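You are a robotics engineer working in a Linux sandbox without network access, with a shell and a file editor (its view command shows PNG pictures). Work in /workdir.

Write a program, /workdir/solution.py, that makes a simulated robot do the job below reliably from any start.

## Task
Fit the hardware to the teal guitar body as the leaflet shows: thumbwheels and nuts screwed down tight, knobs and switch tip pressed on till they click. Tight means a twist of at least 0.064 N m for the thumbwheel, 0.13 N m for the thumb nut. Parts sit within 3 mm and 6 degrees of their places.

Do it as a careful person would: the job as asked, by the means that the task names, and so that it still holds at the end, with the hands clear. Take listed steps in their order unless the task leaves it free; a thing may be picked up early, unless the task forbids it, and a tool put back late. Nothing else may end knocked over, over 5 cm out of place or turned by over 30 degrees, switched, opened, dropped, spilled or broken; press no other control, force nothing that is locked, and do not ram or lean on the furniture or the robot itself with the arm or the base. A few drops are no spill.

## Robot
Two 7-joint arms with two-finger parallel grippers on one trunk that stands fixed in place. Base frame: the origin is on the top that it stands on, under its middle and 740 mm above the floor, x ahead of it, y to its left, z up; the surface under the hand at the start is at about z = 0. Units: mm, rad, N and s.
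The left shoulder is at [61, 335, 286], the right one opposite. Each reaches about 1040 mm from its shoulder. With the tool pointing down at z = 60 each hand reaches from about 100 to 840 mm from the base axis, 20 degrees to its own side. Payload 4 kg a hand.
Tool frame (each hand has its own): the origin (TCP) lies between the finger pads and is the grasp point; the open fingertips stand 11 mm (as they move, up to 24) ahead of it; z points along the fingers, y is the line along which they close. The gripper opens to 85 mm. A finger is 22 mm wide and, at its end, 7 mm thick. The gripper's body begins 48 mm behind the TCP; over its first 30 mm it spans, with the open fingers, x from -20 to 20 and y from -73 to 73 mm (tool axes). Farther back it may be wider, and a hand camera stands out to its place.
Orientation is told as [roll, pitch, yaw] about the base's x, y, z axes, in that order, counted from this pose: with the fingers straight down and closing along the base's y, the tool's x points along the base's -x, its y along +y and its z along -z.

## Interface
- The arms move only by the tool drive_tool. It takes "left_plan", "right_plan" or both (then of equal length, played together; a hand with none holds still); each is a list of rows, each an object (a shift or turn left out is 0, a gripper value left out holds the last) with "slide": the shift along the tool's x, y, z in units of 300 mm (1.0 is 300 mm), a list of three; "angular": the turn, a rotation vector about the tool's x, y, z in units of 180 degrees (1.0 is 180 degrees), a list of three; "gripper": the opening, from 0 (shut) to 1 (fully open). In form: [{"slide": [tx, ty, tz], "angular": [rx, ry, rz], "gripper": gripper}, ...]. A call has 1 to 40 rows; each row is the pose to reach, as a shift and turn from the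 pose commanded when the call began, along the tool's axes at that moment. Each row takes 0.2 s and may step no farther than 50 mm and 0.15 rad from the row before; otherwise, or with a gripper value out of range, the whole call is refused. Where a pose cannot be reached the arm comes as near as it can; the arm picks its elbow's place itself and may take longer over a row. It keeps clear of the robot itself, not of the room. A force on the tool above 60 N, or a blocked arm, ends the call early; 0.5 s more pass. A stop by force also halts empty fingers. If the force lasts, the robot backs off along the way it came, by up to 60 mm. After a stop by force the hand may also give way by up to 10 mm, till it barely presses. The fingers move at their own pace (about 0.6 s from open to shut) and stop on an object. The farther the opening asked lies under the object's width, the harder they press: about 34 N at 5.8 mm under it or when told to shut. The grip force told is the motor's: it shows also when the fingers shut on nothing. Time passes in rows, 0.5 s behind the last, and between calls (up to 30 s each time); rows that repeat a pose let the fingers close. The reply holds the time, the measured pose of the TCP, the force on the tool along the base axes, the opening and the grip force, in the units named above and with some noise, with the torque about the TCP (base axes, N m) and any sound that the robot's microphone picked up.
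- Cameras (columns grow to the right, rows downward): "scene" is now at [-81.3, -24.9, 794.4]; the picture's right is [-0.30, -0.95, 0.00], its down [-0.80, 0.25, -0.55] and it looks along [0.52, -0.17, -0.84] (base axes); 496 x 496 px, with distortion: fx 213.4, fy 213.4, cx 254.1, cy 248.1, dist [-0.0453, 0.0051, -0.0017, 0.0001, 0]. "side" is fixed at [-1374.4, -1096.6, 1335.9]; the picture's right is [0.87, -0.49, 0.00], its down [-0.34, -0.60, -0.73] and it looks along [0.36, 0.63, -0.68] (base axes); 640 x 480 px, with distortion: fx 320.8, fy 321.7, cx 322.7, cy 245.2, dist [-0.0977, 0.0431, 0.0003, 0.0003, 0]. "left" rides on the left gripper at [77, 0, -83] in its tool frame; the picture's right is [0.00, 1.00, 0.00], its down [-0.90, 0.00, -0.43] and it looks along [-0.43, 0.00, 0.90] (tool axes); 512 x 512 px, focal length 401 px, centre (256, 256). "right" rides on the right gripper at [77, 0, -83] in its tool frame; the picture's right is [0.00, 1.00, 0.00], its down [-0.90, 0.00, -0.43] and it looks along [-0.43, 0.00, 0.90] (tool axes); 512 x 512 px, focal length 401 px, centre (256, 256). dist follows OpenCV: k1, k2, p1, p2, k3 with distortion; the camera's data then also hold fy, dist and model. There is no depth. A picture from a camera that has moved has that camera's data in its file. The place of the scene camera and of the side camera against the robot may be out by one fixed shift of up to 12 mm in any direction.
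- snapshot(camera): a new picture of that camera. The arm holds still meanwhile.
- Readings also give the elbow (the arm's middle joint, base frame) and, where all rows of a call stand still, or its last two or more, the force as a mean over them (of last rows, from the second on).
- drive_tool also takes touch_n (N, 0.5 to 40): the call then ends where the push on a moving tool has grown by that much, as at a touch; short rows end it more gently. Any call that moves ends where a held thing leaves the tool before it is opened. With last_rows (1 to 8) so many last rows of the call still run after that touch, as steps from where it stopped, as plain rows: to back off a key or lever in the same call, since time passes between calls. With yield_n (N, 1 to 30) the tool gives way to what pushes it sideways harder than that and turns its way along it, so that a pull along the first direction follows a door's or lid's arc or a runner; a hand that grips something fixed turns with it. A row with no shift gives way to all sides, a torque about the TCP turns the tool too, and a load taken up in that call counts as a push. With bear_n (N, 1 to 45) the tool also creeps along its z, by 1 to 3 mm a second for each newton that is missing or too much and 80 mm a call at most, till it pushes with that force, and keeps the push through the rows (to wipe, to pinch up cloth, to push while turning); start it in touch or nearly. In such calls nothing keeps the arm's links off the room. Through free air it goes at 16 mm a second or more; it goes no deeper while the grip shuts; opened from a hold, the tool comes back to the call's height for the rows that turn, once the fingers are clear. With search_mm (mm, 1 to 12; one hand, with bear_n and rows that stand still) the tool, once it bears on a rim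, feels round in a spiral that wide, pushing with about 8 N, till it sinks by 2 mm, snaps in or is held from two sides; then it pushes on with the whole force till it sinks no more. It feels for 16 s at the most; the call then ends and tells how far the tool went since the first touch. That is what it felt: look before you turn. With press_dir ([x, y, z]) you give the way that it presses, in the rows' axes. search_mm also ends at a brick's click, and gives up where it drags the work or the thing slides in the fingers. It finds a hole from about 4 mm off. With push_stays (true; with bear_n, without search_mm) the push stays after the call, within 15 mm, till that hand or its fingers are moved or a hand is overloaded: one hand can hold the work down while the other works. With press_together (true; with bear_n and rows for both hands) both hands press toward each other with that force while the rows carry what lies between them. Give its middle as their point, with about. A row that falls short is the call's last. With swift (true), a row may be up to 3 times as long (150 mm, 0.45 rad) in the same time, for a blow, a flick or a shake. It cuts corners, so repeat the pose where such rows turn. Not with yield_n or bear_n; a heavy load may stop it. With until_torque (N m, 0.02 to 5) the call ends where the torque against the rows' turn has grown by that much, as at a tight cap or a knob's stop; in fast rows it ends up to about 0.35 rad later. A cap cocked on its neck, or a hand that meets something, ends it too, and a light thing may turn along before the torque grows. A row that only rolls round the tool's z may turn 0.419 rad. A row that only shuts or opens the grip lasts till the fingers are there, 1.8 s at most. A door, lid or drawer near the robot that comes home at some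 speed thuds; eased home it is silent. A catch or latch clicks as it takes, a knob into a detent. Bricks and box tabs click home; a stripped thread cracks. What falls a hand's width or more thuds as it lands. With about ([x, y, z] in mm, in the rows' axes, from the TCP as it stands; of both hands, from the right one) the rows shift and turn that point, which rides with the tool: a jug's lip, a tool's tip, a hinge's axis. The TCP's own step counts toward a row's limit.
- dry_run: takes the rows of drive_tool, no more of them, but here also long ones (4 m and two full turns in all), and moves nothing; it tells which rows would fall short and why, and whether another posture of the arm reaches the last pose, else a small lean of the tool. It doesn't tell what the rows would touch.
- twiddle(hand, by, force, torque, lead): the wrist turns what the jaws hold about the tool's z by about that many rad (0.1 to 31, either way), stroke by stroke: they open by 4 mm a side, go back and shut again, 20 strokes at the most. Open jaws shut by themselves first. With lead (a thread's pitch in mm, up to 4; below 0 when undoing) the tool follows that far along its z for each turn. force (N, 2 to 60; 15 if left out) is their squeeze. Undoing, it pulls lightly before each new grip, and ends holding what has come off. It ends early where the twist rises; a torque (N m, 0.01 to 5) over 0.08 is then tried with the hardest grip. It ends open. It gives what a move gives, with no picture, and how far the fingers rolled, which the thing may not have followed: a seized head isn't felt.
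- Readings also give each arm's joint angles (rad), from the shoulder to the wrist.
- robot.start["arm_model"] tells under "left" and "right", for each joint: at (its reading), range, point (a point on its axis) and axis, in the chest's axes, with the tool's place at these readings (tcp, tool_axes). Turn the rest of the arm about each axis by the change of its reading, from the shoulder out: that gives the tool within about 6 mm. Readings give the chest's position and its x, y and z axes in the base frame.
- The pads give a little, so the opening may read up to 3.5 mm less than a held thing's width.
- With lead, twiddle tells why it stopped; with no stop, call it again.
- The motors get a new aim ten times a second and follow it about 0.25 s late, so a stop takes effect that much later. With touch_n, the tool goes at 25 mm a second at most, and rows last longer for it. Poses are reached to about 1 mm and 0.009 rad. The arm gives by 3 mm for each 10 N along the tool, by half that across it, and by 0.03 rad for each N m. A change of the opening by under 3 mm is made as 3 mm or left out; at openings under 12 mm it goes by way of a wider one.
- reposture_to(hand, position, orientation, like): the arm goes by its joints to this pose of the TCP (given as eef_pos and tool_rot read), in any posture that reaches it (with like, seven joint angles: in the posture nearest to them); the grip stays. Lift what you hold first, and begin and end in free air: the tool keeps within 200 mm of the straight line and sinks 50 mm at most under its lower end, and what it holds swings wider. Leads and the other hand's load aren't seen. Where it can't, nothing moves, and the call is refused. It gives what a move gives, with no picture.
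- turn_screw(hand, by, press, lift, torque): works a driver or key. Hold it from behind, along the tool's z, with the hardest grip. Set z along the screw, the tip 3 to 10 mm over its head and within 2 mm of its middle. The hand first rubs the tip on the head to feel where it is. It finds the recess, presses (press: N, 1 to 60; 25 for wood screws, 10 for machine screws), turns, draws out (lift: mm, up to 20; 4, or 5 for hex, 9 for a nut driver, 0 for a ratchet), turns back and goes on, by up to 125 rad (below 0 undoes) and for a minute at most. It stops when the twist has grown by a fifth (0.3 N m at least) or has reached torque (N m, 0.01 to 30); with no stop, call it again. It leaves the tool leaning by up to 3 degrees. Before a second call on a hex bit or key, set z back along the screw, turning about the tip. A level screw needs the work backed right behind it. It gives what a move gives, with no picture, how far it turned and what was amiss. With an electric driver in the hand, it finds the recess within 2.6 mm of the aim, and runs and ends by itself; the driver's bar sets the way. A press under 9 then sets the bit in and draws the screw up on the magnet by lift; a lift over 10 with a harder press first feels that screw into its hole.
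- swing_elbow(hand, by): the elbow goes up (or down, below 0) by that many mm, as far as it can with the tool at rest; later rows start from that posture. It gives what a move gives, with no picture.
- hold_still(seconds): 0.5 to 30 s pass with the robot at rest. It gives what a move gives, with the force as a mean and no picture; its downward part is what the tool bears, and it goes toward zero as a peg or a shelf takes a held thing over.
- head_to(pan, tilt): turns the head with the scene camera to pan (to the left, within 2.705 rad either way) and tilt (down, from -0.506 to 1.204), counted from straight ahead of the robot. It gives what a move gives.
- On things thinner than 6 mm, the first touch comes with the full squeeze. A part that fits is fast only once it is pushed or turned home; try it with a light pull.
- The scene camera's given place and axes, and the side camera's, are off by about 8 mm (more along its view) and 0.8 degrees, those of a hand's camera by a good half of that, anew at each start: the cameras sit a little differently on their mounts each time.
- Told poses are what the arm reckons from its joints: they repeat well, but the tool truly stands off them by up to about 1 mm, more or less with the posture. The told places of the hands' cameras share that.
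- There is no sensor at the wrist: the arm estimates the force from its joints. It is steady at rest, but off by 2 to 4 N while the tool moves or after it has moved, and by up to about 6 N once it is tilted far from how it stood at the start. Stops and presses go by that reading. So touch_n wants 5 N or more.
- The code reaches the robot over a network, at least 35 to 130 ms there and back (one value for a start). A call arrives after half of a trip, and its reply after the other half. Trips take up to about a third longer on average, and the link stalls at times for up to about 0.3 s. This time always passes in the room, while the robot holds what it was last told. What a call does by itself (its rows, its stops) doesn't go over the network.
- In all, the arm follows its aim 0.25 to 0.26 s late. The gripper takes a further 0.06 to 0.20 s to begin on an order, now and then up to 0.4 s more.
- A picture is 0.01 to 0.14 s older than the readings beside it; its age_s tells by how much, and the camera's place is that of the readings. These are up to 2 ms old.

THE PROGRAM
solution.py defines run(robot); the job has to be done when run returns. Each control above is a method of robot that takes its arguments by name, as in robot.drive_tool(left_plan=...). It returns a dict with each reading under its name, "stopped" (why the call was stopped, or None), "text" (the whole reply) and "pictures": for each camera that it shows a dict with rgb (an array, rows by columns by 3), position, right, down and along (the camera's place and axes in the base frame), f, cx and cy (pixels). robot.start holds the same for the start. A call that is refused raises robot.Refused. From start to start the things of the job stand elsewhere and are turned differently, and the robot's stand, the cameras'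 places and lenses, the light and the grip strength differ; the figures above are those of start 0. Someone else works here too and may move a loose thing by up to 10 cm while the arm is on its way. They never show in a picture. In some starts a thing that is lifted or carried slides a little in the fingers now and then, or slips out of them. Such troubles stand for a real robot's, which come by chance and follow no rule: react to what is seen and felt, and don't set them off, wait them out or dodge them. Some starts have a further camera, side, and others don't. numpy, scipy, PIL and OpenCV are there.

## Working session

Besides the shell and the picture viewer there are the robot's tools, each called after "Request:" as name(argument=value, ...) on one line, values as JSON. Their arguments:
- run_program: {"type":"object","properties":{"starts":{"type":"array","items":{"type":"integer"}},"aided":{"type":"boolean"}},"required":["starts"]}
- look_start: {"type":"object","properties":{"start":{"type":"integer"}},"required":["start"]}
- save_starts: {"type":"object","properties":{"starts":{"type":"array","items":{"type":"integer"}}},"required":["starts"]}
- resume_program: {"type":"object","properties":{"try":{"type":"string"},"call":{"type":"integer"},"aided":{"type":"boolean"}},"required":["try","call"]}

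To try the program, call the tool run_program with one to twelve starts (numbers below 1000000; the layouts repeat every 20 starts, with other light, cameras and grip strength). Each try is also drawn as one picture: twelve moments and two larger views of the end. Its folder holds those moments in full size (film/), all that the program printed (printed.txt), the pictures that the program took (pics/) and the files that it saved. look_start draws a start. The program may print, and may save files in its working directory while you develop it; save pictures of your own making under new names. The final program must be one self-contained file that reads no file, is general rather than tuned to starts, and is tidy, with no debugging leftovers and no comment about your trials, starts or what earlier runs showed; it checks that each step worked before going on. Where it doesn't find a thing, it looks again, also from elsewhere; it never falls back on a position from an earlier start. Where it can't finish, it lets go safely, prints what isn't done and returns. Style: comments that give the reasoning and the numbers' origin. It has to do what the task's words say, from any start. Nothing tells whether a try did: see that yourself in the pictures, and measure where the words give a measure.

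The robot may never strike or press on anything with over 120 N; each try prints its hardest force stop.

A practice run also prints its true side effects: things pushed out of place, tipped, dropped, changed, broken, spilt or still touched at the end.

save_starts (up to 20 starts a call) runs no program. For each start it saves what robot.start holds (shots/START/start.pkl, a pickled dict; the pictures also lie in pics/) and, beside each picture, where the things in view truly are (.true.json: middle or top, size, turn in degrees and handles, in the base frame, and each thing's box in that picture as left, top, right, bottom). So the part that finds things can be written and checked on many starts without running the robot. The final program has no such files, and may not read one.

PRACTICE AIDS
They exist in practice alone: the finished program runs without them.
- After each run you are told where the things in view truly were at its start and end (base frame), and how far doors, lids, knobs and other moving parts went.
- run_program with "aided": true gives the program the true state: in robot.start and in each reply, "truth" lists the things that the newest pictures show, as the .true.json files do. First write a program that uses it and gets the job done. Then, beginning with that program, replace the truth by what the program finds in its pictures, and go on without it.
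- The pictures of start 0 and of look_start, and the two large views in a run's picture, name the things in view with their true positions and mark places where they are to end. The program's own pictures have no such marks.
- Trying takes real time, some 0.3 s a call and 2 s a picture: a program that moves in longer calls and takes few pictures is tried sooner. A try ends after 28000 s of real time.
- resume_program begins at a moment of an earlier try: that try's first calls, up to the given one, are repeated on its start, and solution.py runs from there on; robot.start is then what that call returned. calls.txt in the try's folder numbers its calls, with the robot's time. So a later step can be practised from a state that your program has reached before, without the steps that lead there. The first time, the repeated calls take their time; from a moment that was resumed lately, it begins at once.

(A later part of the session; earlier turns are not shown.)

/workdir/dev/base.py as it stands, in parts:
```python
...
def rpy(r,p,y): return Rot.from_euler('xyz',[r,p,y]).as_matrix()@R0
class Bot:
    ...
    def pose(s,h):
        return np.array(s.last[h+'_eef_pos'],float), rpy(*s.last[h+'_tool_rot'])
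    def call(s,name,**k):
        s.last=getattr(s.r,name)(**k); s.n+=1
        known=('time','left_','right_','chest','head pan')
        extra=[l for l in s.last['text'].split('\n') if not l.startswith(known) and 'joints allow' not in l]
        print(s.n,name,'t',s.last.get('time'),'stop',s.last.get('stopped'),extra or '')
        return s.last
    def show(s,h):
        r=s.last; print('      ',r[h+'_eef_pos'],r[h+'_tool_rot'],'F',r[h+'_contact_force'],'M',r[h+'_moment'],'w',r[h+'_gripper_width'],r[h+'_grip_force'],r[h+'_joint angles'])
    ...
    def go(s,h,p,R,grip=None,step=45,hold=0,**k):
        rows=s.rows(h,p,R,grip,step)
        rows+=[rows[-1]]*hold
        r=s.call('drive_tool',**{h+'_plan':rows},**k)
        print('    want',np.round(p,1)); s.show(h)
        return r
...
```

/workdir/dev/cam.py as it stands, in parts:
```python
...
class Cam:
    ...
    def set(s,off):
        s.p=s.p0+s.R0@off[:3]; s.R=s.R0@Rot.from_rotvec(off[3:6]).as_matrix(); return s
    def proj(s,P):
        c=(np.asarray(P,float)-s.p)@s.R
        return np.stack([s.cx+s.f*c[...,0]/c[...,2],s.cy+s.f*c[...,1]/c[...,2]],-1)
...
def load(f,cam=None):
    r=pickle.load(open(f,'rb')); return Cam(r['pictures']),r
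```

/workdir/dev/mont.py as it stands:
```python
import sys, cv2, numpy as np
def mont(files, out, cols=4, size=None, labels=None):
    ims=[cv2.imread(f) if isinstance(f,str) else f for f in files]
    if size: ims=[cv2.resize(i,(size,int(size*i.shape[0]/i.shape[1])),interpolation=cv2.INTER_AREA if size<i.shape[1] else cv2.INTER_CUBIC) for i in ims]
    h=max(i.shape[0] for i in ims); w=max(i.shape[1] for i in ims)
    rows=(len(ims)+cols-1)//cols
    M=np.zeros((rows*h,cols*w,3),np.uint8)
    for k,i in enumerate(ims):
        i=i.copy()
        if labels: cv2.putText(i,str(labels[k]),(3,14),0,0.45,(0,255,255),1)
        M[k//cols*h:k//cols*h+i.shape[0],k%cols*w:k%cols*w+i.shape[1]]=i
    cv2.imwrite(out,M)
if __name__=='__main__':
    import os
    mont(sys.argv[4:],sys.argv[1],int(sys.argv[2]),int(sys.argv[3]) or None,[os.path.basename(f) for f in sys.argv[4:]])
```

```bash
cd /workdir; cat runs/004_start0/printed.txt | head -125 | sed 's/ M \[[^]]*\]//; s/\[0\.[0-9]*, 0\.[0-9]*, -0\.[0-9]*, 1[^]]*\]$//; s/drive_tool//; s/stop None//' | tr -d '\n' | sed 's/\] w \([0-9.]*\) \([0-9.]*\) /] w \1 \2\n/g' | tr -s ' '; cd runs/004_start0; python3 ../../dev/mont.py ../../dev/v/a.png 4 384 W*.png
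```

```text
1 t 1.8 want [380 -20 130] [379.4, -20.5, 129.3] [0.003, 0.002, 0.0] F [1.9, 0.5, -0.5] w 85.2 0.0
2 hold_still t 3.4 [379.6, -20.1, 129.8] [0.0, 0.0, 0.0] F [1.7, 1.0, -0.1] w 85.2 0.0
3 hold_still t 5.0 [379.6, -20.1, 129.7] [0.0, 0.0, 0.0] F [1.6, 1.1, -0.1] w 85.2 0.0
4 t 5.8 rel [0, 0, 0] 1 [379.6, -20.1, 129.7] [0.0, 0.0, 0.0] F [1.6, 1.0, -0.2] w 85.2 0.1
5 t 7.2 rel [0, 0, 0] 4 [379.6, -20.1, 129.7] [0.0, 0.0, 0.0] F [1.7, 1.0, -0.1] w 85.2 0.0
6 t 8.0 rel [0.3, 0, 0] 1 [379.5, -20.1, 129.7] [0.0, 0.0, 0.0] F [1.7, 0.9, -0.1] w 85.2 0.1
7 t 8.7 rel [0.3, 0, 0] 1 [379.6, -20.1, 129.7] [0.0, 0.0, 0.0] F [1.7, 1.0, -0.1] w 85.2 0.0
8 t 9.5 rel [0, 0.3, 0] 1 [379.6, -20.1, 129.7] [0.0, 0.0, 0.0] F [1.7, 0.9, -0.1] w 85.2 0.1
9 t 10.4 rel [0, 0.3, 0] 1 [378.7, -19.1, 129.9] [0.0, 0.0, 0.0] F [1.1, 0.6, -1.7] w 85.2 0.1
10 t 11.2 rel [-0.6, -0.6, 0] 1 [379.6, -20.2, 130.0] [0.0, 0.0, 0.0] F [1.3, 2.8, -1.6] w 85.2 0.0
11 t 12.0 rel [2, 0, 0] 1 [377.8, -19.6, 130.0] [0.0, 0.0, 0.0] F [0.3, 1.9, -1.2] w 85.2 0.0
12 t 12.8 rel [-2, 0, 0] 1 [379.7, -20.1, 129.8] [0.0, 0.0, 0.0] F [-0.4, 2.1, -0.7] w 85.2 0.0
13 t 13.6 rel [0, 0, 10] 1 [379.4, -19.4, 119.8] [0.0, 0.0, 0.0] F [-0.1, 1.8, 1.8] w 85.2 0.0
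14 t 14.4 rel [0, 0, -10] 1 [379.6, -19.8, 129.7] [0.0, 0.0, 0.0] F [0.1, 0.5, -1.4] w 85.2 0.1
15 t 15.2 rel [0, 0, 10] 1 [379.9, -20.0, 120.2] [0.0, 0.0, -0.002] F [0.6, 1.1, -1.0] w 85.2 0.1
16 t 15.9 rel [0, 0, -10] 1 [379.6, -19.3, 130.3] [0.0, 0.0, -0.002] F [2.9, 0.2, -0.6] w 85.2 0.0
17 t 16.8 rel [30, 0, 0] 1 [349.8, -19.5, 130.7] [0.0, -0.001, 0.0] F [-0.2, 1.5, -1.4] w 85.2 0.1
18 t 17.5 rel [-30, 0, 0] 1 [379.9, -19.5, 129.3] [0.0, 0.003, 0.0] F [-0.8, -0.8, -1.0] w 85.2 0.1
19 t 18.3 rel [0, 30, 0] 1 [379.6, 10.2, 130.0] [-0.002, 0.0, -0.002] F [0.4, 1.5, -1.0] w 85.2 0.1
20 t 19.1 rel [0, -30, 0] 1 [380.0, -19.7, 129.5] [0.002, 0.002, 0.0] F [0.7, 0.9, -0.7] w 85.2 0.0
21 t 20.9 rel [30, 0, 0] 6 [350.2, -19.4, 129.7] [0.0, 0.0, 0.0] F [0.5, 0.4, 0.5] w 85.2 0.1
22 t 22.7 rel [-30, 0, 0] 6 [380.0, -20.1, 129.8] [0.0, 0.0, 0.0] F [0.9, 1.1, -0.4] w 85.2 0.1
23 t 24.5 rel [0, 30, 0] 6 [379.5, 10.0, 130.3] [0.0, 0.0, 0.0] F [-0.4, 1.9, -0.2] w 85.2 0.1
24 t 26.3 rel [0, -30, 0] 6 [379.7, -19.8, 130.1] [0.0, 0.0, 0.0] F [0.2, 0.4, -0.1] w 85.2 0.1
25 t 27.1 [379.7, -19.7, 130.0] [0.0, 0.0, 0.0] F [0.2, 0.4, -0.2] w 85.2 0.0
26 t 28.4 [379.7, -19.7, 130.0] [0.0, 0.0, 0.0] F [0.2, 0.4, -0.2] w 60.4 0.1
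27 t 29.5 [379.7, -19.7, 129.9] [0.0, 0.0, 0.0] F [0.3, 0.4, -0.1] w 48.4 0.1
28 t 30.6 [379.7, -19.7, 129.9] [0.0, 0.0, 0.0] F [0.3, 0.5, -0.3] w 38.4 0.1
29 t 31.7 [379.7, -19.7, 129.9] [0.0, 0.0, 0.0] F [0.2, 0.4, -0.2] w 25.2 0.0
30 t 32.8 [379.7, -19.7, 129.8] [0.0, 0.0, 0.0] F [0.1, 0.3, -0.2] w 19.2 0.1
31 t 33.9 [379.7, -19.7, 129.8] [0.0, 0.0, 0.0] F [0.2, 0.4, -0.2] w 12.4 0.0
32 t 35.0 [379.7, -19.7, 129.8] [0.0, 0.0, 0.0] F [0.2, 0.4, -0.1] w 0.0 24.5
33 t 36.1 want [440 -20 80] [440.3, -20.3, 80.3] [0.0, 0.004, 0.0] F [-1.3, -0.3, -0.2] w 0.0 25.1
34 t 38.3 stop stopped in row 8 (left hand): the force on the tool changed by as much as was asked; the commanded pose now lies on the row's line, as far along as the tool got ["stopped in row 8 (left hand): the force on the tool changed by as much as was asked; the commanded pose now lies on the row's line, as far along as the tool got"] want [440 -20 60] [439.8, -20.1, 70.0] [0.0, 0.002, 0.0] F [-1.1, 0.3, 1.6] w 0.0 23.7
35 hold_still t 39.9 [440.0, -20.3, 70.0] [0.0, 0.0, 0.0] F [-0.8, 0.0, 0.9] w 0.0 24.2
36 t 41.1 rel [0, 0, 0] 3 [440.0, -20.3, 70.0] [0.0, 0.0, 0.0] F [-0.8, 0.0, 0.9] w 0.0 24.1
37 t 42.3 rel [0, 0, -1] 3 [440.0, -20.3, 70.8] [0.0, 0.0, 0.0] F [-1.5, 0.9, 1.1] w 0.0 24.4
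38 t 43.5 rel [0, 0, -1] 3 [440.0, -20.4, 72.0] [0.0, 0.0, 0.0] F [-0.5, 1.7, -0.4] w 0.0 24.3
39 t 44.7 rel [0, 0, -1] 3 [440.1, -20.3, 72.7] [0.0, 0.0, 0.0] F [-0.5, 1.4, -1.7] w 0.0 24.2
40 t 45.5 want [440 -20 80] [440.4, -19.3, 80.1] [0.0, 0.0, 0.0] F [0.8, 1.2, -1.1] w 0.0 24.1
41 t 47.0 stop stopped in row 5 (left hand): the force on the tool changed by as much as was asked; the commanded pose now lies on the row's line, as far along as the tool got ["stopped in row 5 (left hand): the force on the tool changed by as much as was asked; the commanded pose now lies on the row's line, as far along as the tool got"] want [440 -20 60] [439.4, -20.1, 69.8] [0.0, 0.002, 0.0] F [-1.2, -0.6, 1.4] w 0.0 23.7
42 hold_still t 48.5 [439.6, -20.2, 69.8] [0.0, 0.0, 0.0] F [-0.7, -0.7, 0.7] w 0.0 24.2
43 t 49.3 want [440 -20 73] [440.7, -20.4, 73.1] [0.0, 0.0, 0.0] F [0.3, -1.0, 0.4] w 0.0 24.0
44 t 51.5 rel [0, 0, 0] 8 [440.7, -20.3, 69.7] [0.0, 0.0, 0.0] F [-1.7, 1.5, 7.8] w 0.0 24.0
45 hold_still t 53.1 [440.7, -20.3, 69.7] [0.0, 0.0, 0.0] F [-1.7, 1.5, 7.8] w 0.0 23.9
46 t 53.9 rel [0, 0, -20] 1 [440.4, -19.7, 86.6] [0.0, 0.0, 0.0] F [-1.7, -0.6, -0.4] w 0.0 24.4
```

View /workdir/dev/v/a.png

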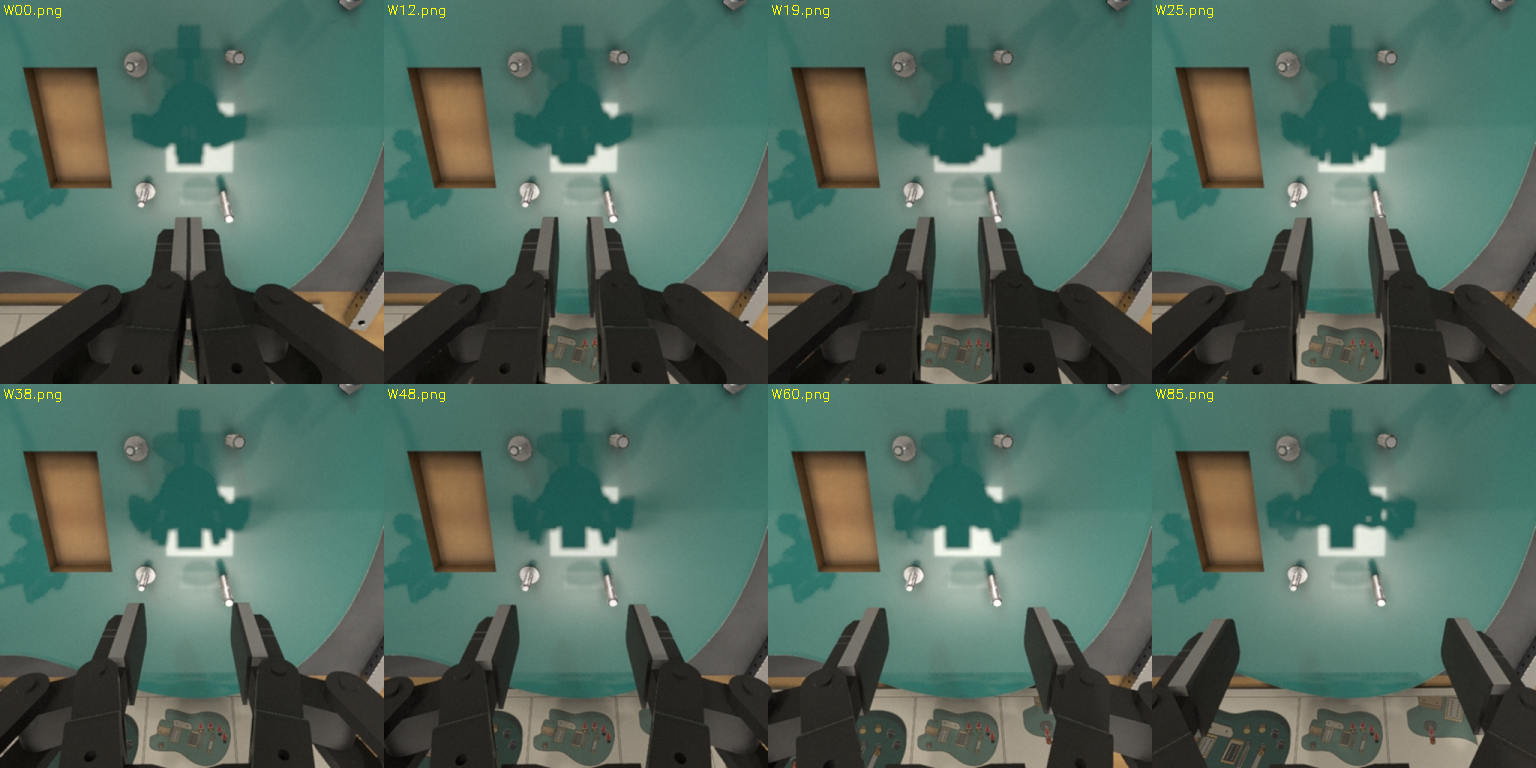

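```bash
cd /workdir; cat > dev/parts0.py <<'E'
import sys; sys.path.insert(0,'dev')
from cam import *; from mont import *
x=np.load('dev/ba0.npy'); off=x[:6].copy()
def tile(f,cx,cy,z,yaw,hw,hh,res,off=off):
    c,_=load(f'runs/003_start0/{f}.pkl'); c.set(off)
    A,B=np.meshgrid(np.arange(-hw,hw,res),np.arange(hh,-hh,-res)); co,si=np.cos(np.radians(yaw)),np.sin(np.radians(yaw))
    q=c.proj(np.stack([cx+co*A-si*B,cy+si*A+co*B,0*A+z],-1)).astype(np.float32)
    t=cv2.remap(c.rgb,q[...,0],q[...,1],cv2.INTER_CUBIC)[:,:,::-1].copy()
    t=(255*(t/255.)**.7).astype(np.uint8)
    for a in range(-int(hw)//5*5,int(hw)+1,5):
        cv2.line(t,(int((a+hw)/res),0),(int((a+hw)/res),12 if a==0 else 5),(0,255,255),1)
    for a in range(-int(hh)//5*5,int(hh)+1,5):
        cv2.line(t,(0,int((hh-a)/res)),(12 if a==0 else 5,int((hh-a)/res)),(0,255,255),1)
    return t
if __name__=='__main__':
  T=[tile(f,*p,0,17,17,.14) for f,p in (('L20',(352,159,9.3)),('L22',(352,159,9.3)),('L22',(402,160,13.3)),('L23',(402,160,13.3)),('L24',(461,319,9.3)),('L28',(436,221,17.3)),('L32',(236,141,17.3)),('L20',(277,175,7)),('L21',(277,175,7)),('L30',(277,175,7)),('L31',(277,175,7)),('L29',(436,221,17.3)))]
  mont(T,'dev/v/a1.png',6)
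  T=[tile('L26',505,156,13.3,-12,60,18,.165),tile('L27',505,156,13.3,-12,60,18,.165),tile('L34',140,172,10,112,60,18,.165),tile('L02',505,156,13.3,-12,60,18,.165)]
  mont(T,'dev/v/a2.png',2)
  mont(['dev/v/a1.png','dev/v/a2.png'],'dev/v/a.png',1)
E
python3 dev/parts0.py
```

```text
(no output)
```

View /workdir/dev/v/a.png

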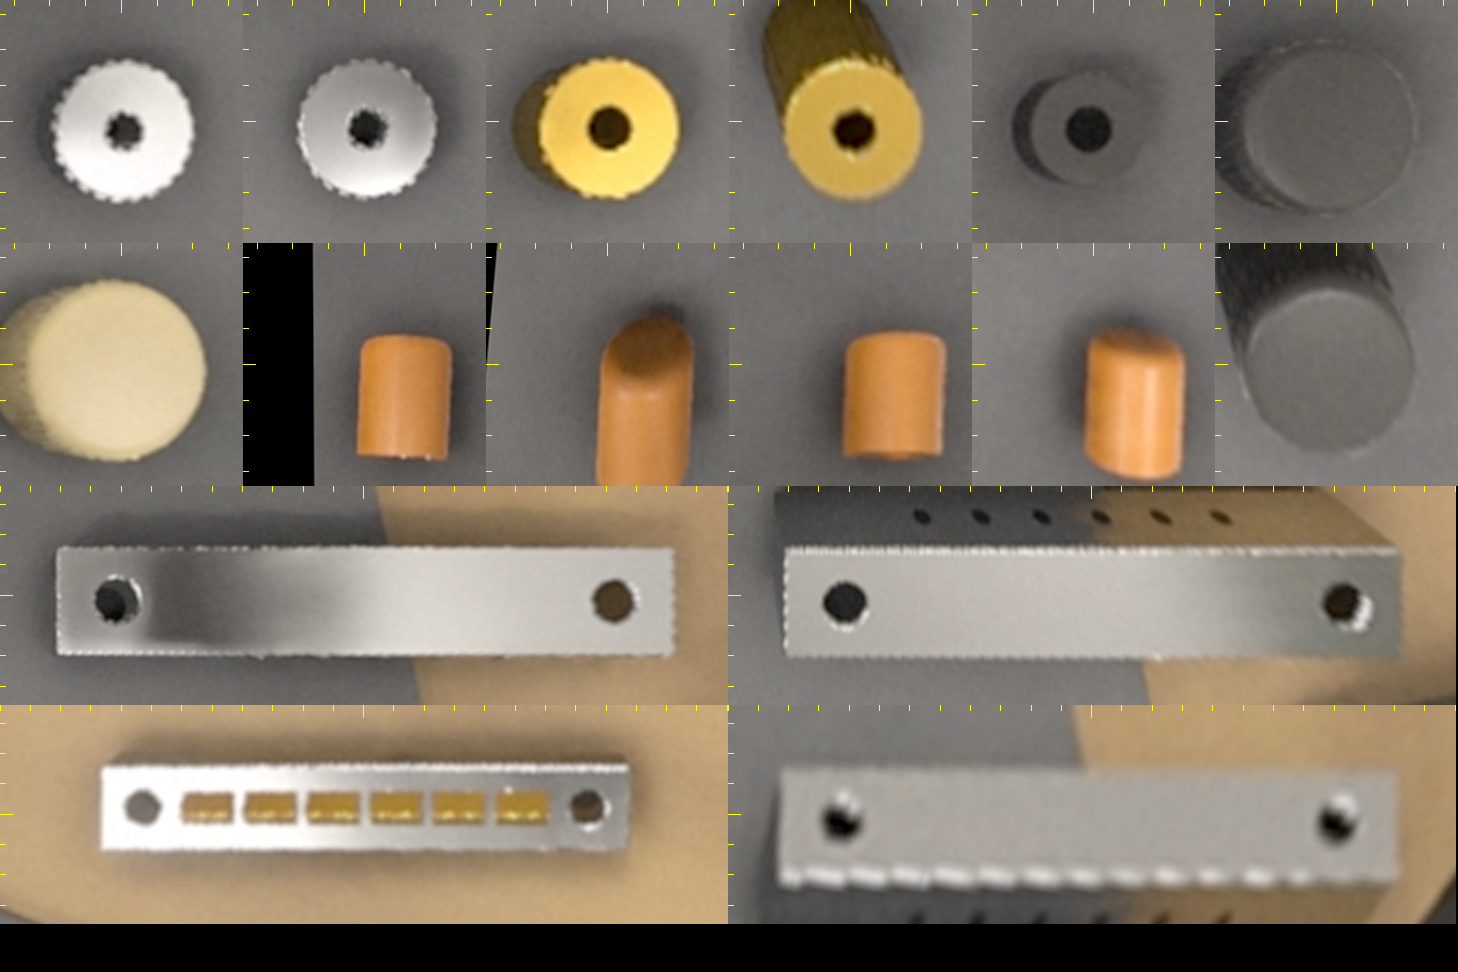

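```bash
cd /workdir; cat >> dev/base.py <<'E'
class H:
    """tracks the commanded pose"""
    def __init__(s,b,h): s.b=b; s.h=h; s.sync()
    def sync(s):
        s.p,s.R=s.b.pose(s.h); F=np.array(s.b.last[s.h+'_contact_force'])
        if abs(F[2])>4: s.p=s.p-[0,0,F[2]*.33]
    def go(s,p,R=None,grip=None,step=45,hold=0,**k):
        R=s.R if R is None else R; p=np.array(p,float)
        d=s.R.T@(p-s.p); w=Rot.from_matrix(s.R.T@R).as_rotvec()
        n=max(1,int(math.ceil(max(np.linalg.norm(d)/step,np.linalg.norm(w)/.14))))
        rows=[dict(slide=list(d*k/n/300),angular=list(w*k/n/math.pi)) for k in range(1,n+1)]
        if grip is not None:
            for r in rows: r['gripper']=grip/85
        rows+=[rows[-1]]*hold
        r=s.b.call('drive_tool',**{s.h+'_plan':rows},**k); print('    want',p.round(1),k or ''); s.b.show(s.h)
        s.p,s.R=p,R
        if r['stopped'] or 'bear_n' in k: s.still(); s.sync()
        return r
    def still(s,t=.5): s.b.call('hold_still',seconds=t); s.b.show(s.h)
    def grip(s,w): s.b.call('drive_tool',**{s.h+'_plan':[dict(gripper=w/85)]}); s.b.show(s.h)
    def do(s,name,**k):
        r=s.b.call(name,hand=s.h,**k); print('   ',k); s.b.show(s.h); s.still(); s.sync(); return r
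    def snap(s,n): return s.b.snap(s.h,n)
E
cat > dev/ex4.py <<'E'
def run(robot):
    b=Bot(robot); L=H(b,'left'); D=rpy(0,0,0)
    def pick(x,y,z,w,name):
        L.go([x,y,120],D,grip=w+14); L.go([x,y,z],hold=3); L.grip(0); L.snap(name+'_g')
        L.go([x,y,130])
    pick(352.3,157.9,27.2,19,'tw')
    x,y=311.7,-47.7
    L.go([x,y,110],hold=3); L.snap('tw_h')
    L.go([x,y,95],hold=2)
    L.go([x,y,70],step=3,touch_n=5); L.snap('tw_t')
    L.go(L.p,hold=4,bear_n=5)
    for i in range(3):
        r=L.do('twiddle',by=12,lead=1.0,torque=.08); L.snap(f'tw_{i}')
    L.go([x,y,130],D)
    L.snap('tw_e')
    pick(460.5,317.9,27.2,16,'sp')
    x,y=307.7,2.3
    L.go([x,y,125],hold=3); L.snap('sp_h')
    L.go([x,y,105],hold=2)
    L.go([x,y,66],step=3,touch_n=5); L.snap('sp_t')
    L.grip(24); L.go([x,y,130]); L.snap('sp_e')
    pick(435.3,220.3,29,25,'kn')
    x,y=348.7-68,-88.7+148
    L.go([x,y,110],hold=3); L.snap('kn_h')
    L.go([x,y,91],hold=2)
    L.go([x,y,70],step=3,touch_n=5); L.snap('kn_t')
    for f in (10,15,20,25,30):
        L.go(L.p,hold=6,bear_n=f)
    L.grip(35); L.go([x,y,130]); L.snap('kn_e')
E
cat dev/base.py dev/ex4.py > solution.py
```

```text
(no output)
```

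Request:
run_program(starts=[0])

```text
start 0: the program ran to its end; ended at 241 s after 62 calls; force stops 0; side effects: none; picture: runs/005_start0/film.png
truly, at the start (base frame, mm): tailpiece spacer middle [461.0, 319.0, 6.0], turned -39.0 degrees; guitar bridge middle [140.0, 172.0, 7.0], turned 22.0 degrees; tailpiece middle [505.0, 156.0, 8.0], turned -102.0 degrees; neck pickup middle [247.0, -450.0, 13.0], turned 56.0 degrees; pickup ring middle [276.0, -547.0, 6.0], turned -90.0 degrees; bridge pickup middle [363.0, -374.0, 13.0], turned -17.0 degrees; pickup ring middle [425.0, -483.0, 6.0], turned 90.0 degrees; pickguard middle [540.0, -419.0, 14.0], turned -88.0 degrees; switch ring middle [543.0, -520.0, 14.0], turned -88.0 degrees; thumbwheel middle [352.0, 159.0, 6.0], turned -35.0 degrees; thumbwheel middle [357.0, 286.0, 6.0], turned 158.0 degrees; thumb nut middle [252.0, 211.0, 8.0], turned -153.0 degrees; thumb nut middle [402.0, 160.0, 8.0], turned -138.0 degrees; volume knob middle [236.0, 141.0, 10.0], turned 156.0 degrees; volume knob middle [561.0, 224.0, 8.0], turned 147.0 degrees; tone knob middle [67.0, 224.0, 8.0], turned 11.0 degrees
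truly, at the end (base frame, mm): tailpiece spacer middle [308.0, 3.0, 50.0], turned -37.0 degrees; guitar bridge middle [140.0, 172.0, 7.0], turned 22.0 degrees; tailpiece middle [505.0, 156.0, 8.0], turned -102.0 degrees; neck pickup middle [247.0, -450.0, 13.0], turned 56.0 degrees; pickup ring middle [276.0, -547.0, 6.0], turned -90.0 degrees; bridge pickup middle [363.0, -374.0, 13.0], turned -17.0 degrees; pickup ring middle [425.0, -483.0, 6.0], turned 90.0 degrees; pickguard middle [540.0, -419.0, 14.0], turned -88.0 degrees; switch ring middle [543.0, -520.0, 14.0], turned -88.0 degrees; thumbwheel middle [312.0, -47.0, 53.0], turned 75.0 degrees; thumb nut middle [252.0, 211.0, 8.0], turned -153.0 degrees; thumb nut middle [402.0, 160.0, 8.0], turned -138.0 degrees; volume knob middle [236.0, 141.0, 10.0], turned 156.0 degrees; volume knob middle [561.0, 224.0, 8.0], turned 147.0 degrees; tone knob middle [67.0, 224.0, 8.0], turned 11.0 degrees; tone knob middle [281.0, 60.0, 56.0], turned 93.0 degrees
09, 0.665, 1.55]
36 drive_tool t 224.7 stop None 
    want [280.6  60.   75.8] {'bear_n': 10}
       [280.6, 59.9, 75.7] [0.002, -0.002, 0.0] F [0.5, 2.5, 9.3] M [-0.05, 0.26, -0.02] w 24.8 33.7 [0.342, 0.621, -0.757, 2.128, 0.71, 0.665, 1.548]
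37 hold_still t 225.8 stop None 
       [280.6, 59.9, 75.7] [0.002, -0.002, 0.0] F [0.5, 2.6, 9.3] M [-0.06, 0.26, -0.01] w 24.8 33.5 [0.342, 0.621, -0.757, 2.128, 0.71, 0.665, 1.548]
38 drive_tool t 227.8 stop None 
    want [280.6  59.9  72.6] {'bear_n': 15}
       [280.6, 59.9, 75.6] [0.004, -0.003, 0.0] F [0.6, 4.9, 14.5] M [-0.02, 0.29, -0.02] w 24.8 33.8 [0.346, 0.621, -0.756, 2.126, 0.71, 0.667, 1.545]
39 hold_still t 228.8 stop None 
       [280.5, 59.8, 75.6] [0.004, -0.003, 0.0] F [0.6, 4.9, 14.4] M [-0.03, 0.29, -0.03] w 24.8 33.5 [0.346, 0.621, -0.756, 2.126, 0.71, 0.667, 1.545]
40 drive_tool t 230.8 stop None ['heard: snap']
    want [280.5  59.8  70.8] {'bear_n': 20}
       [280.5, 59.8, 74.9] [0.005, -0.001, 0.0] F [-1.0, 6.7, 18.9] M [-0.1, 0.35, 0.0] w 24.8 33.9 [0.347, 0.623, -0.756, 2.126, 0.712, 0.667, 1.545]
41 hold_still t 231.9 stop None 
       [280.5, 59.8, 74.9] [0.005, -0.001, 0.0] F [-1.1, 6.7, 19.0] M [-0.09, 0.36, 0.0] w 24.8 33.9 [0.347, 0.623, -0.756, 2.126, 0.712, 0.667, 1.545]
42 drive_tool t 233.9 stop None 
    want [280.5  59.8  68.6] {'bear_n': 25}
       [280.5, 59.8, 74.9] [0.005, -0.001, -0.002] F [-1.6, 7.4, 23.8] M [-0.05, 0.36, -0.02] w 24.8 34.0 [0.349, 0.623, -0.754, 2.126, 0.714, 0.667, 1.543]
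43 hold_still t 235.0 stop None 
       [280.5, 59.8, 74.8] [0.005, -0.001, 0.0] F [-1.7, 7.5, 24.0] M [-0.06, 0.35, 0.0] w 24.8 34.1 [0.349, 0.623, -0.754, 2.128, 0.714, 0.665, 1.543]
44 drive_tool t 237.0 stop None 
    want [280.5  59.8  66.9] {'bear_n': 30}
       [280.9, 59.7, 72.8] [0.005, -0.003, 0.0] F [-1.5, 8.3, 28.7] M [-0.02, 0.35, -0.03] w 24.8 33.5 [0.353, 0.627, -0.749, 2.129, 0.719, 0.66, 1.538]
45 hold_still t 238.1 stop None 
       [280.9, 59.7, 72.7] [0.005, -0.003, 0.0] F [-1.5, 8.2, 28.4] M [0.02, 0.32, 0.0] w 24.8 33.7 [0.354, 0.627, -0.747, 2.129, 0.721, 0.66, 1.536]
46 drive_tool t 239.5 stop None 
       [280.8, 59.7, 72.6] [0.005, -0.003, 0.0] F [1.8, 1.0, 2.8] M [-0.1, 0.27, 0.01] w 34.8 0.0 [0.354, 0.627, -0.747, 2.129, 0.721, 0.658, 1.536]
47 drive_tool t 240.5 stop None 
    want [280.7  59.3 130. ] 
       [280.5, 59.4, 129.9] [-0.002, 0.0, 0.0] F [0.6, -0.2, -0.9] M [0.16, -0.03, -0.02] w 34.8 0.1 [0.232, 0.525, -0.895, 2.065, 0.567, 0.813, 1.676]
```

```bash
cd /workdir; cat runs/005_start0/printed.txt | head -100 | sed 's/\[-\?0\.[0-9]*, 0\.[0-9]*, -0\.[0-9]*, [12][^]]*, \([-0-9.]*\)\]$/j7 \1/; s/drive_tool//; s/stop None//; s/stopped in row \([0-9]*\) (left hand): the force on the tool changed by as much as was asked; the commanded pose now lies on the row.s line, as far along as the tool got/TOUCH \1/g' | tr -d '\n' | sed 's/\(j7 [-0-9]*\.[0-9]\{1,3\}\)/\1\n/g' | tr -s ' '; cd runs/005_start0; python3 ../../dev/mont.py ../../dev/v/a.png 4 384 tw_g.png tw_h.png tw_t.png tw_2.png sp_g.png sp_h.png kn_h.png kn_t.png
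```

```text
1 t 1.8 want [352.3 157.9 120. ] [351.7, 158.0, 119.8] [0.002, 0.002, -0.002] F [2.1, 0.8, 0.0] M [-0.02, 0.25, 0.01] w 33.2 0.0 j7 2.334
2 t 3.6 want [352.3 157.9 27.2] [352.4, 158.1, 27.6] [0.002, 0.002, 0.0] F [0.8, -0.4, 1.5] M [0.05, 0.05, 0.0] w 33.2 0.0 j7 2.204
3 t 4.6 [352.5, 158.0, 27.7] [0.0, 0.002, 0.0] F [0.8, -0.1, 0.5] M [0.03, 0.01, -0.01] w 18.4 34.0 j7 2.206
4 t 6.0 want [352.3 157.9 130. ] [351.8, 157.7, 130.4] [0.0, 0.002, 0.0] F [-0.2, 1.2, 0.8] M [-0.18, -0.08, 0.04] w 18.4 33.4 j7 2.344
5 t 8.2 want [311.7 -47.7 110. ] [311.0, -47.3, 110.1] [0.0, 0.002, 0.0] F [-1.3, 1.3, 0.0] M [-0.09, -0.26, 0.0] w 18.4 34.2 j7 1.886
 t 9.5 want [311.7 -47.7 95. ] [311.4, -47.7, 95.4] [0.002, 0.002, 0.0] F [1.8, 1.7, -0.8] M [-0.16, 0.18, -0.05] w 18.4 33.7 j7 1.868
7 t 10.8 stop TOUCH 4 ["TOUCH 4"] want [311.7 -47.7 70. ] {'touch_n': 5} [311.9, -47.9, 91.0] [0.0, 0.002, 0.0] F [-1.3, -0.2, -1.8] M [0.05, -0.3, -0.02] w 18.4 33.9 j7 1.864
8 hold_still t 11.9 [311.9, -47.9, 91.0] [0.0, 0.002, 0.0] F [-1.3, -0.1, -1.8] M [0.04, -0.3, -0.02] w 18.4 34.1 j7 1.864
9 t 13.6 want [311.9 -47.9 91. ] {'bear_n': 5} [311.3, -47.2, 81.2] [0.002, 0.002, 0.0] F [0.1, 2.0, 1.5] M [-0.31, -0.12, 0.02] w 18.4 34.0 j7 1.854
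10 hold_still t 14.7 [311.3, -47.2, 81.3] [0.002, 0.002, 0.0] F [-0.1, 2.0, 1.4] M [-0.31, -0.12, 0.02] w 18.4 33.3 j7 1.854
11 twiddle t 79.0 ['fingers rolled: 12.008', 'strokes: 8'] {'by': 12, 'lead': 1.0, 'torque': 0.08} [311.3, -47.3, 78.8] [0.0, -0.004, 0.583] F [1.4, 0.6, -0.9] M [-0.12, 0.16, 0.02] w 28.8 0.2 j7 1.145
12 hold_still t 80.1 [311.3, -47.3, 78.8] [0.0, -0.004, 0.583] F [1.5, 0.7, -0.9] M [-0.12, 0.18, 0.02] w 28.8 0.1 j7 1.145
13 twiddle t 137.2 ['fingers rolled: 12.008', 'strokes: 6'] {'by': 12, 'lead': 1.0, 'torque': 0.08} [311.7, -46.8, 77.7] [0.007, -0.016, 1.148] F [0.7, 1.3, -0.5] M [-0.11, 0.08, -0.02] w 27.6 0.1 j7 0.651
14 hold_still t 138.3 [311.6, -46.8, 77.7] [0.007, -0.016, 1.148] F [0.7, 1.3, -0.6] M [-0.11, 0.08, -0.02] w 27.6 0.0 j7 0.651
15 twiddle t 185.5 ['fingers rolled: 12.008', 'strokes: 5'] {'by': 12, 'lead': 1.0, 'torque': 0.08} [311.4, -48.0, 75.8] [0.011, 0.021, -1.433] F [1.0, 0.2, -0.5] M [-0.05, 0.08, 0.09] w 27.6 0.0 [0.382, 0.942, -1.061, 1.759, 0.955, 1.072, 2.77]16 hold_still t 186.6 [311.4, -48.0, 75.8] [0.011, 0.021, -1.433] F [0.9, 0.1, -0.5] M [-0.04, 0.05, 0.09] w 27.6 0.2 [0.382, 0.942, -1.061, 1.759, 0.955, 1.072, 2.77]17 t 189.5 want [311.7 -47.7 130. ] [311.7, -47.5, 130.6] [-0.002, 0.0, 0.0] F [0.8, 0.5, -2.0] M [0.04, -0.04, -0.02] w 27.6 0.0 j7 1.634
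18 t 192.7 want [460.5 317.9 120. ] [460.2, 318.3, 119.0] [-0.002, 0.0, 0.002] F [0.4, -1.1, -0.8] M [0.22, -0.07, -0.01] w 30.8 0.0 j7 2.489
19 t 195.3 want [460.5 317.9 27.2] [460.6, 318.2, 27.1] [-0.002, 0.0, 0.002] F [0.4, 0.6, -0.3] M [-0.07, 0.01, 0.03] w 30.8 0.0 j7 2.323
20 t 196.4 [460.6, 318.1, 27.0] [-0.003, 0.0, 0.002] F [0.2, 0.5, -1.1] M [-0.07, -0.02, 0.02] w 15.9 33.6 j7 2.323
21 t 197.8 want [460.5 317.9 130. ] [461.1, 318.2, 130.2] [-0.003, -0.002, 0.0] F [0.2, 1.2, -0.5] M [-0.06, -0.11, 0.01] w 15.9 23.0 j7 2.519
22 t 200.5 want [307.7 2.3 125. ] [307.9, 2.7, 125.1] [-0.002, 0.0, 0.002] F [0.6, 0.1, -0.6] M [0.03, 0.07, -0.05] w 15.9 33.9 j7 1.662
23 t 201.8 want [307.7 2.3 105. ] [307.6, 3.0, 105.1] [-0.002, 0.0, 0.002] F [-0.5, -0.5, -0.4] M [0.14, -0.19, -0.04] w 15.9 33.7 j7 1.628
24 t 205.1 stop TOUCH 13 ["TOUCH 13"] want [307.7 2.3 66. ] {'touch_n': 5} [307.9, 2.8, 70.2] [-0.002, 0.0, 0.002] F [-0.2, 0.1, 0.4] M [-0.03, -0.12, -0.05] w 15.9 33.8 j7 1.573
25 hold_still t 206.2 [308.0, 2.8, 70.2] [-0.002, 0.0, 0.002] F [-0.1, 0.2, 0.0] M [-0.04, -0.09, -0.05] w 15.9 34.1 j7 1.573
26 t 207.3 [308.0, 2.8, 70.1] [-0.002, 0.0, 0.002] F [0.1, 0.3, -0.3] M [-0.05, -0.12, -0.05] w 23.6 0.1 j7 1.573
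27 t 208.3 want [307.7 2.3 130. ] [308.3, 2.0, 130.5] [-0.005, -0.002, 0.002] F [0.5, 0.7, -0.1] M [-0.09, -0.01, -0.04] w 23.6 0.0 j7 1.665
28 t 211.0 want [435.3 220.3 120. ] [435.4, 219.3, 119.9] [0.002, 0.0, 0.0] F [-0.9, -0.7, -0.5] M [0.21, -0.2, -0.09] w 38.8 0.0 j7 2.243
29 t 213.5 want [435.3 220.3 29. ] [435.5, 220.3, 29.3] [0.002, 0.0, 0.0] F [0.3, 0.7, -1.3] M [-0.01, -0.12, -0.02] w 38.8 0.0 j7 2.073
0 t 214.7 [435.4, 220.2, 29.2] [0.002, 0.0, 0.0] F [0.4, 0.5, -1.3] M [0.03, -0.11, -0.03] w 24.8 34.0 j7 2.073
1 t 216.0 want [435.3 220.3 130. ] [435.8, 219.7, 130.1] [0.002, -0.002, 0.0] F [-0.5, 1.3, -2.6] M [-0.17, -0.18, -0.08] w 24.8 33.9 j7 2.257
32 t 218.2 want [280.7 59.3 110. ] [280.6, 59.1, 110.1] [0.002, 0.0, 0.0] F [0.3, 0.4, 0.5] M [-0.08, -0.02, 0.07] w 24.8 33.6 j7 1.633
3 t 219.5 want [280.7 59.3 91. ] [280.6, 59.8, 91.0] [0.002, 0.0, 0.0] F [0.2, 0.7, -1.5] M [-0.1, -0.03, -0.03] w 24.8 34.0 j7 1.587
34 t 221.5 stop TOUCH 7 ["TOUCH 7"] want [280.7 59.3 70. ] {'touch_n': 5} [280.7, 60.0, 75.8] [0.002, 0.0, 0.0] F [1.1, 1.5, 1.9] M [-0.09, 0.26, -0.02] w 24.8 33.5 j7 1.553
5 hold_still t 222.6 [280.6, 60.0, 75.8] [0.002, 0.0, 0.0] F [1.5, 1.1, 1.5] M [-0.1, 0.26, -0.02] w 24.8 33.7 j7 1.553
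6 t 224.7 want [280.6 60. 75.8] {'bear_n': 10} [280.6, 59.9, 75.7] [0.002, -0.002, 0.0] F [0.5, 2.5, 9.3] M [-0.05, 0.26, -0.02] w 24.8 33.7 j7 1.548
37 hold_still t 225.8 [280.6, 59.9, 75.7] [0.002, -0.002, 0.0] F [0.5, 2.6, 9.3] M [-0.06, 0.26, -0.01] w 24.8 33.5 j7 1.548
38 t 227.8 
```

View /workdir/dev/v/a.png

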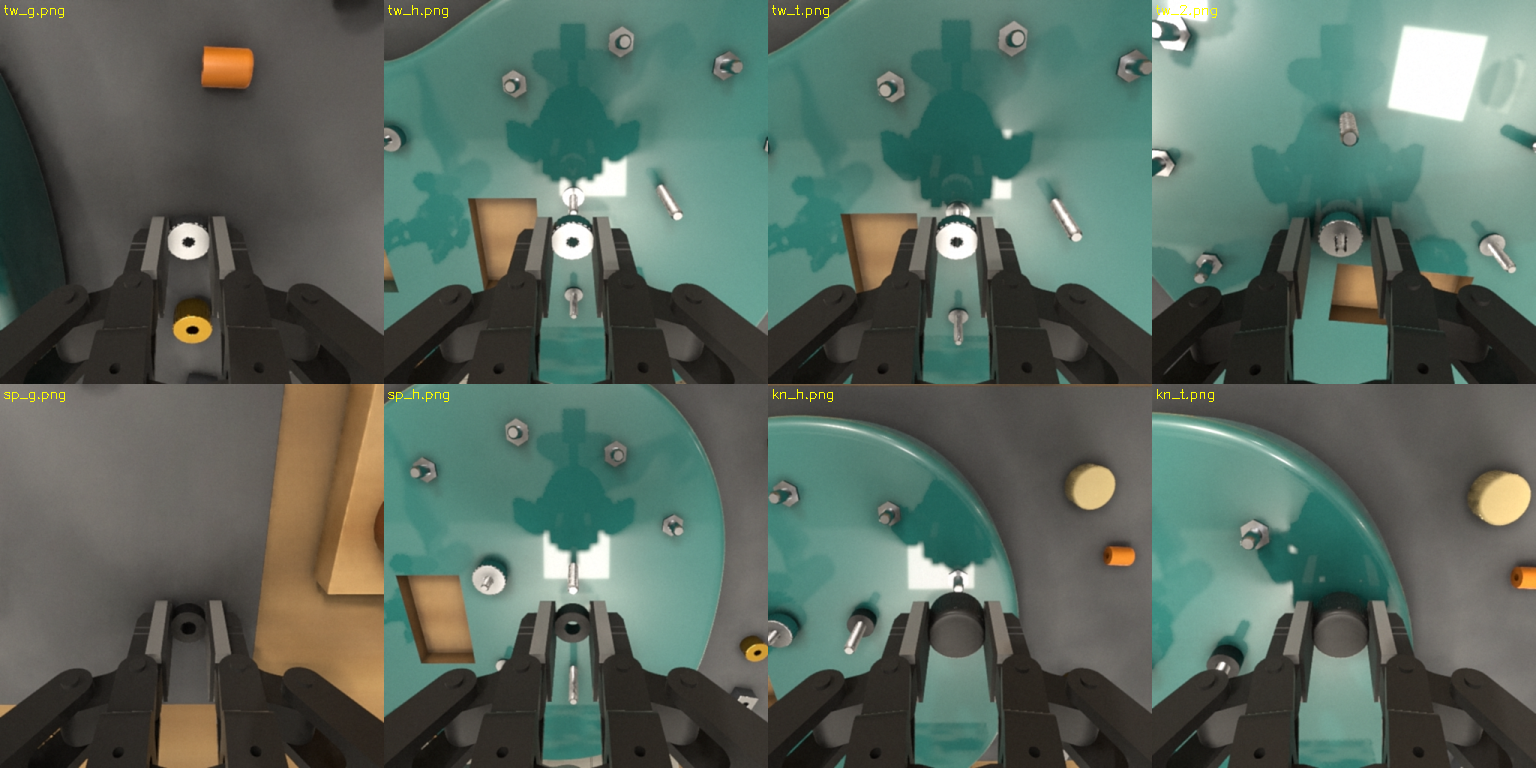

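```bash
cd /workdir; sed -n 10,25p runs/005_start0/calls.txt; cat > dev/ex5.py <<'E'
def run(robot):
    b=Bot(robot); L=H(b,'left'); D=rpy(0,0,0)
    x,y=311.7,-47.7
    L.go([x,y,86],D,hold=3)
    L.go([x,y,81.2],D,hold=3)
    print(b.last['text'])
    def turn(a,n,**k):
        rows=[dict(angular=[0,0,a*(i+1)/n/math.pi]) for i in range(n)]
        r=b.call('drive_tool',left_plan=rows,**k); print('  turn',a,k); b.show('left'); return r
    for stroke in range(10):
        turn(-4.2,11) if stroke==0 else turn(-5.0,12)
        L.grip(0)
        L.go(L.p,hold=0) if 0 else None
        r=turn(5.0,13,bear_n=3)
        L.still()
        L.grip(27)
        L.snap(f's{stroke}')
E
cat dev/base.py dev/ex5.py > solution.py
```

```text
10 11.9 s hold_still
11 12.0 s snapshot
12 13.6 s drive_tool
13 14.7 s hold_still
14 79.0 s twiddle
15 80.1 s hold_still
16 80.2 s snapshot
17 137.2 s twiddle
18 138.3 s hold_still
19 138.4 s snapshot
20 185.5 s twiddle
21 186.6 s hold_still
22 186.7 s snapshot
23 189.5 s drive_tool
24 189.6 s snapshot
25 192.7 s drive_tool
```

```bash
cd /workdir; cat > dev/ex5.py <<'E'
def run(robot):
    b=Bot(robot); L=H(b,'left'); D=rpy(0,0,0)
    def turn(a,n,dz=0,**k):
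        rows=[dict(angular=[0,0,a*(i+1)/n/math.pi],slide=[0,0,dz*(i+1)/n/300]) for i in range(n)]
        r=b.call('drive_tool',left_plan=rows,**k); print('  turn',a,k); b.show('left'); return r
    turn(1.0,3,bear_n=5); L.still()
    for stroke in range(11):
        L.grip(27)
        turn(-5.2,13)
        L.grip(0)
        L.still()
        if stroke<6: r=turn(5.2,13,bear_n=4)
        else: r=turn(5.2,26,bear_n=4,until_torque=.15)
        L.still()
        if stroke in (0,5,6,7,8,9,10): L.snap(f's{stroke}')
E
cat dev/base.py dev/ex5.py > solution.py
```

```text
(no output)
```

Request:
resume_program(try="runs/005_start0", call=13)

```text
start 0: the program ran to its end; ended at 187 s after 75 calls; force stops 0; side effects: gb body is still touched; gb wheel0 is still touched; picture: runs/006_start0/film.png
truly, at the start (base frame, mm): tailpiece spacer middle [461.0, 319.0, 6.0], turned -39.0 degrees; guitar bridge middle [140.0, 172.0, 7.0], turned 22.0 degrees; tailpiece middle [505.0, 156.0, 8.0], turned -102.0 degrees; neck pickup middle [247.0, -450.0, 13.0], turned 56.0 degrees; pickup ring middle [276.0, -547.0, 6.0], turned -90.0 degrees; bridge pickup middle [363.0, -374.0, 13.0], turned -17.0 degrees; pickup ring middle [425.0, -483.0, 6.0], turned 90.0 degrees; pickguard middle [540.0, -419.0, 14.0], turned -88.0 degrees; switch ring middle [543.0, -520.0, 14.0], turned -88.0 degrees; thumbwheel middle [352.0, 159.0, 6.0], turned -35.0 degrees; thumbwheel middle [357.0, 286.0, 6.0], turned 158.0 degrees; thumb nut middle [252.0, 211.0, 8.0], turned -153.0 degrees; thumb nut middle [402.0, 160.0, 8.0], turned -138.0 degrees; volume knob middle [236.0, 141.0, 10.0], turned 156.0 degrees; volume knob middle [561.0, 224.0, 8.0], turned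 147.0 degrees; tone knob middle [67.0, 224.0, 8.0], turned 11.0 degrees
truly, at the end (base frame, mm): tailpiece middle [505.0, 156.0, 8.0], turned -102.0 degrees; neck pickup middle [247.0, -450.0, 13.0], turned 56.0 degrees; pickup ring middle [276.0, -547.0, 6.0], turned -90.0 degrees; bridge pickup middle [363.0, -374.0, 13.0], turned -17.0 degrees; pickup ring middle [425.0, -483.0, 6.0], turned 90.0 degrees; pickguard middle [540.0, -419.0, 14.0], turned -88.0 degrees; switch ring middle [543.0, -520.0, 14.0], turned -88.0 degrees; thumbwheel middle [312.0, -47.0, 52.0], turned -43.0 degrees; thumb nut middle [252.0, 211.0, 8.0], turned -153.0 degrees; volume knob middle [236.0, 141.0, 10.0], turned 156.0 degrees; volume knob middle [561.0, 224.0, 8.0], turned 147.0 degrees; tone knob middle [436.0, 221.0, 10.0], turned 92.0 degrees; guitar body middle [349.0, -99.0, 39.0], turned -90.0 degrees; leaflet middle [626.0, -100.0, 133.0], turned -90.0 degrees; parts rest middle [541.0, -450.0, 9.0], turned -88.0 degrees; new power valve middle [283.0, 400.0, 45.0], turned -90.0 degrees
 0.0, 0.064] F [0.0, -1.0, 0.1] M [0.04, -0.05, 0.04] w 18.0 33.4 [1.689, 1.623, 1.991, 1.834, -1.511, 1.99, -3.058]
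60 hold_still t 171.1 stop None 
       [311.8, -47.0, 70.0] [-0.002, 0.0, 0.064] F [0.1, -1.3, 0.2] M [0.02, -0.05, 0.02] w 18.0 34.1 [1.689, 1.625, 1.991, 1.836, -1.511, 1.99, -3.058]
61 drive_tool t 177.1 stop stopped in row 11 (left hand): the torque grew by the amount asked; the commanded pose is now the measured one ['stopped in row 11 (left hand): the torque grew by the amount asked; the commanded pose is now the measured one']
  turn 5.2 {'bear_n': 4, 'until_torque': 0.15}
       [311.8, -46.9, 69.9] [0.0, 0.0, -2.007] F [3.2, 1.0, 0.4] M [-0.11, 0.29, -0.16] w 17.6 33.8 [1.73, 1.491, 1.834, 1.834, -1.421, 1.803, -1.0]
62 hold_still t 178.2 stop None 
       [311.8, -46.9, 69.9] [-0.002, 0.0, -2.005] F [3.2, 1.1, 0.0] M [-0.08, 0.34, -0.11] w 17.6 33.6 [1.728, 1.491, 1.834, 1.833, -1.419, 1.805, -1.004]
63 drive_tool t 179.2 stop None 
       [311.8, -46.9, 69.9] [-0.002, 0.0, -2.005] F [2.4, 1.1, -0.1] M [-0.14, 0.28, -0.06] w 26.8 0.0 [1.728, 1.491, 1.834, 1.833, -1.419, 1.803, -1.004]
64 drive_tool t 182.3 stop None ['left hand out of reach, approached as far as the arm can: row 6 (row 6: joint 7 at its end (1 is at the shoulder); short by 1.0 mm and 0.332 rad)']
  turn -5.2 {}
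       [310.6, -46.4, 69.8] [-0.004, 0.001, 0.064] F [0.9, 0.0, -1.0] M [-0.05, 0.04, -0.09] w 26.8 0.1 [1.698, 1.604, 1.965, 1.84, -1.497, 1.962, -3.056]
65 drive_tool t 183.3 stop None 
       [310.8, -46.9, 70.2] [-0.005, 0.002, 0.063] F [2.0, -1.4, 0.6] M [-0.16, 0.09, -0.1] w 18.8 34.2 [1.698, 1.602, 1.965, 1.84, -1.499, 1.96, -3.054]
66 hold_still t 184.4 stop None 
       [310.8, -46.9, 70.2] [-0.005, 0.002, 0.063] F [2.2, -1.8, 0.8] M [-0.17, 0.11, -0.11] w 18.8 33.8 [1.698, 1.602, 1.965, 1.84, -1.499, 1.96, -3.054]
67 drive_tool t 185.3 stop stopped in row 2 (left hand): the torque grew by the amount asked; the commanded pose is now the measured one ['stopped in row 2 (left hand): the torque grew by the amount asked; the commanded pose is now the measured one']
  turn 5.2 {'bear_n': 4, 'until_torque': 0.15}
       [311.0, -46.9, 70.1] [-0.002, -0.002, 0.014] F [1.2, 1.6, 0.6] M [-0.34, 0.13, -0.13] w 18.8 33.7 [1.703, 1.592, 1.953, 1.838, -1.489, 1.944, -3.009]
68 hold_still t 186.4 stop None 
       [311.0, -46.9, 70.2] [-0.002, -0.002, 0.014] F [1.1, 2.1, 0.6] M [-0.32, 0.13, -0.14] w 18.8 33.2 [1.703, 1.593, 1.953, 1.838, -1.489, 1.944, -3.009]
```

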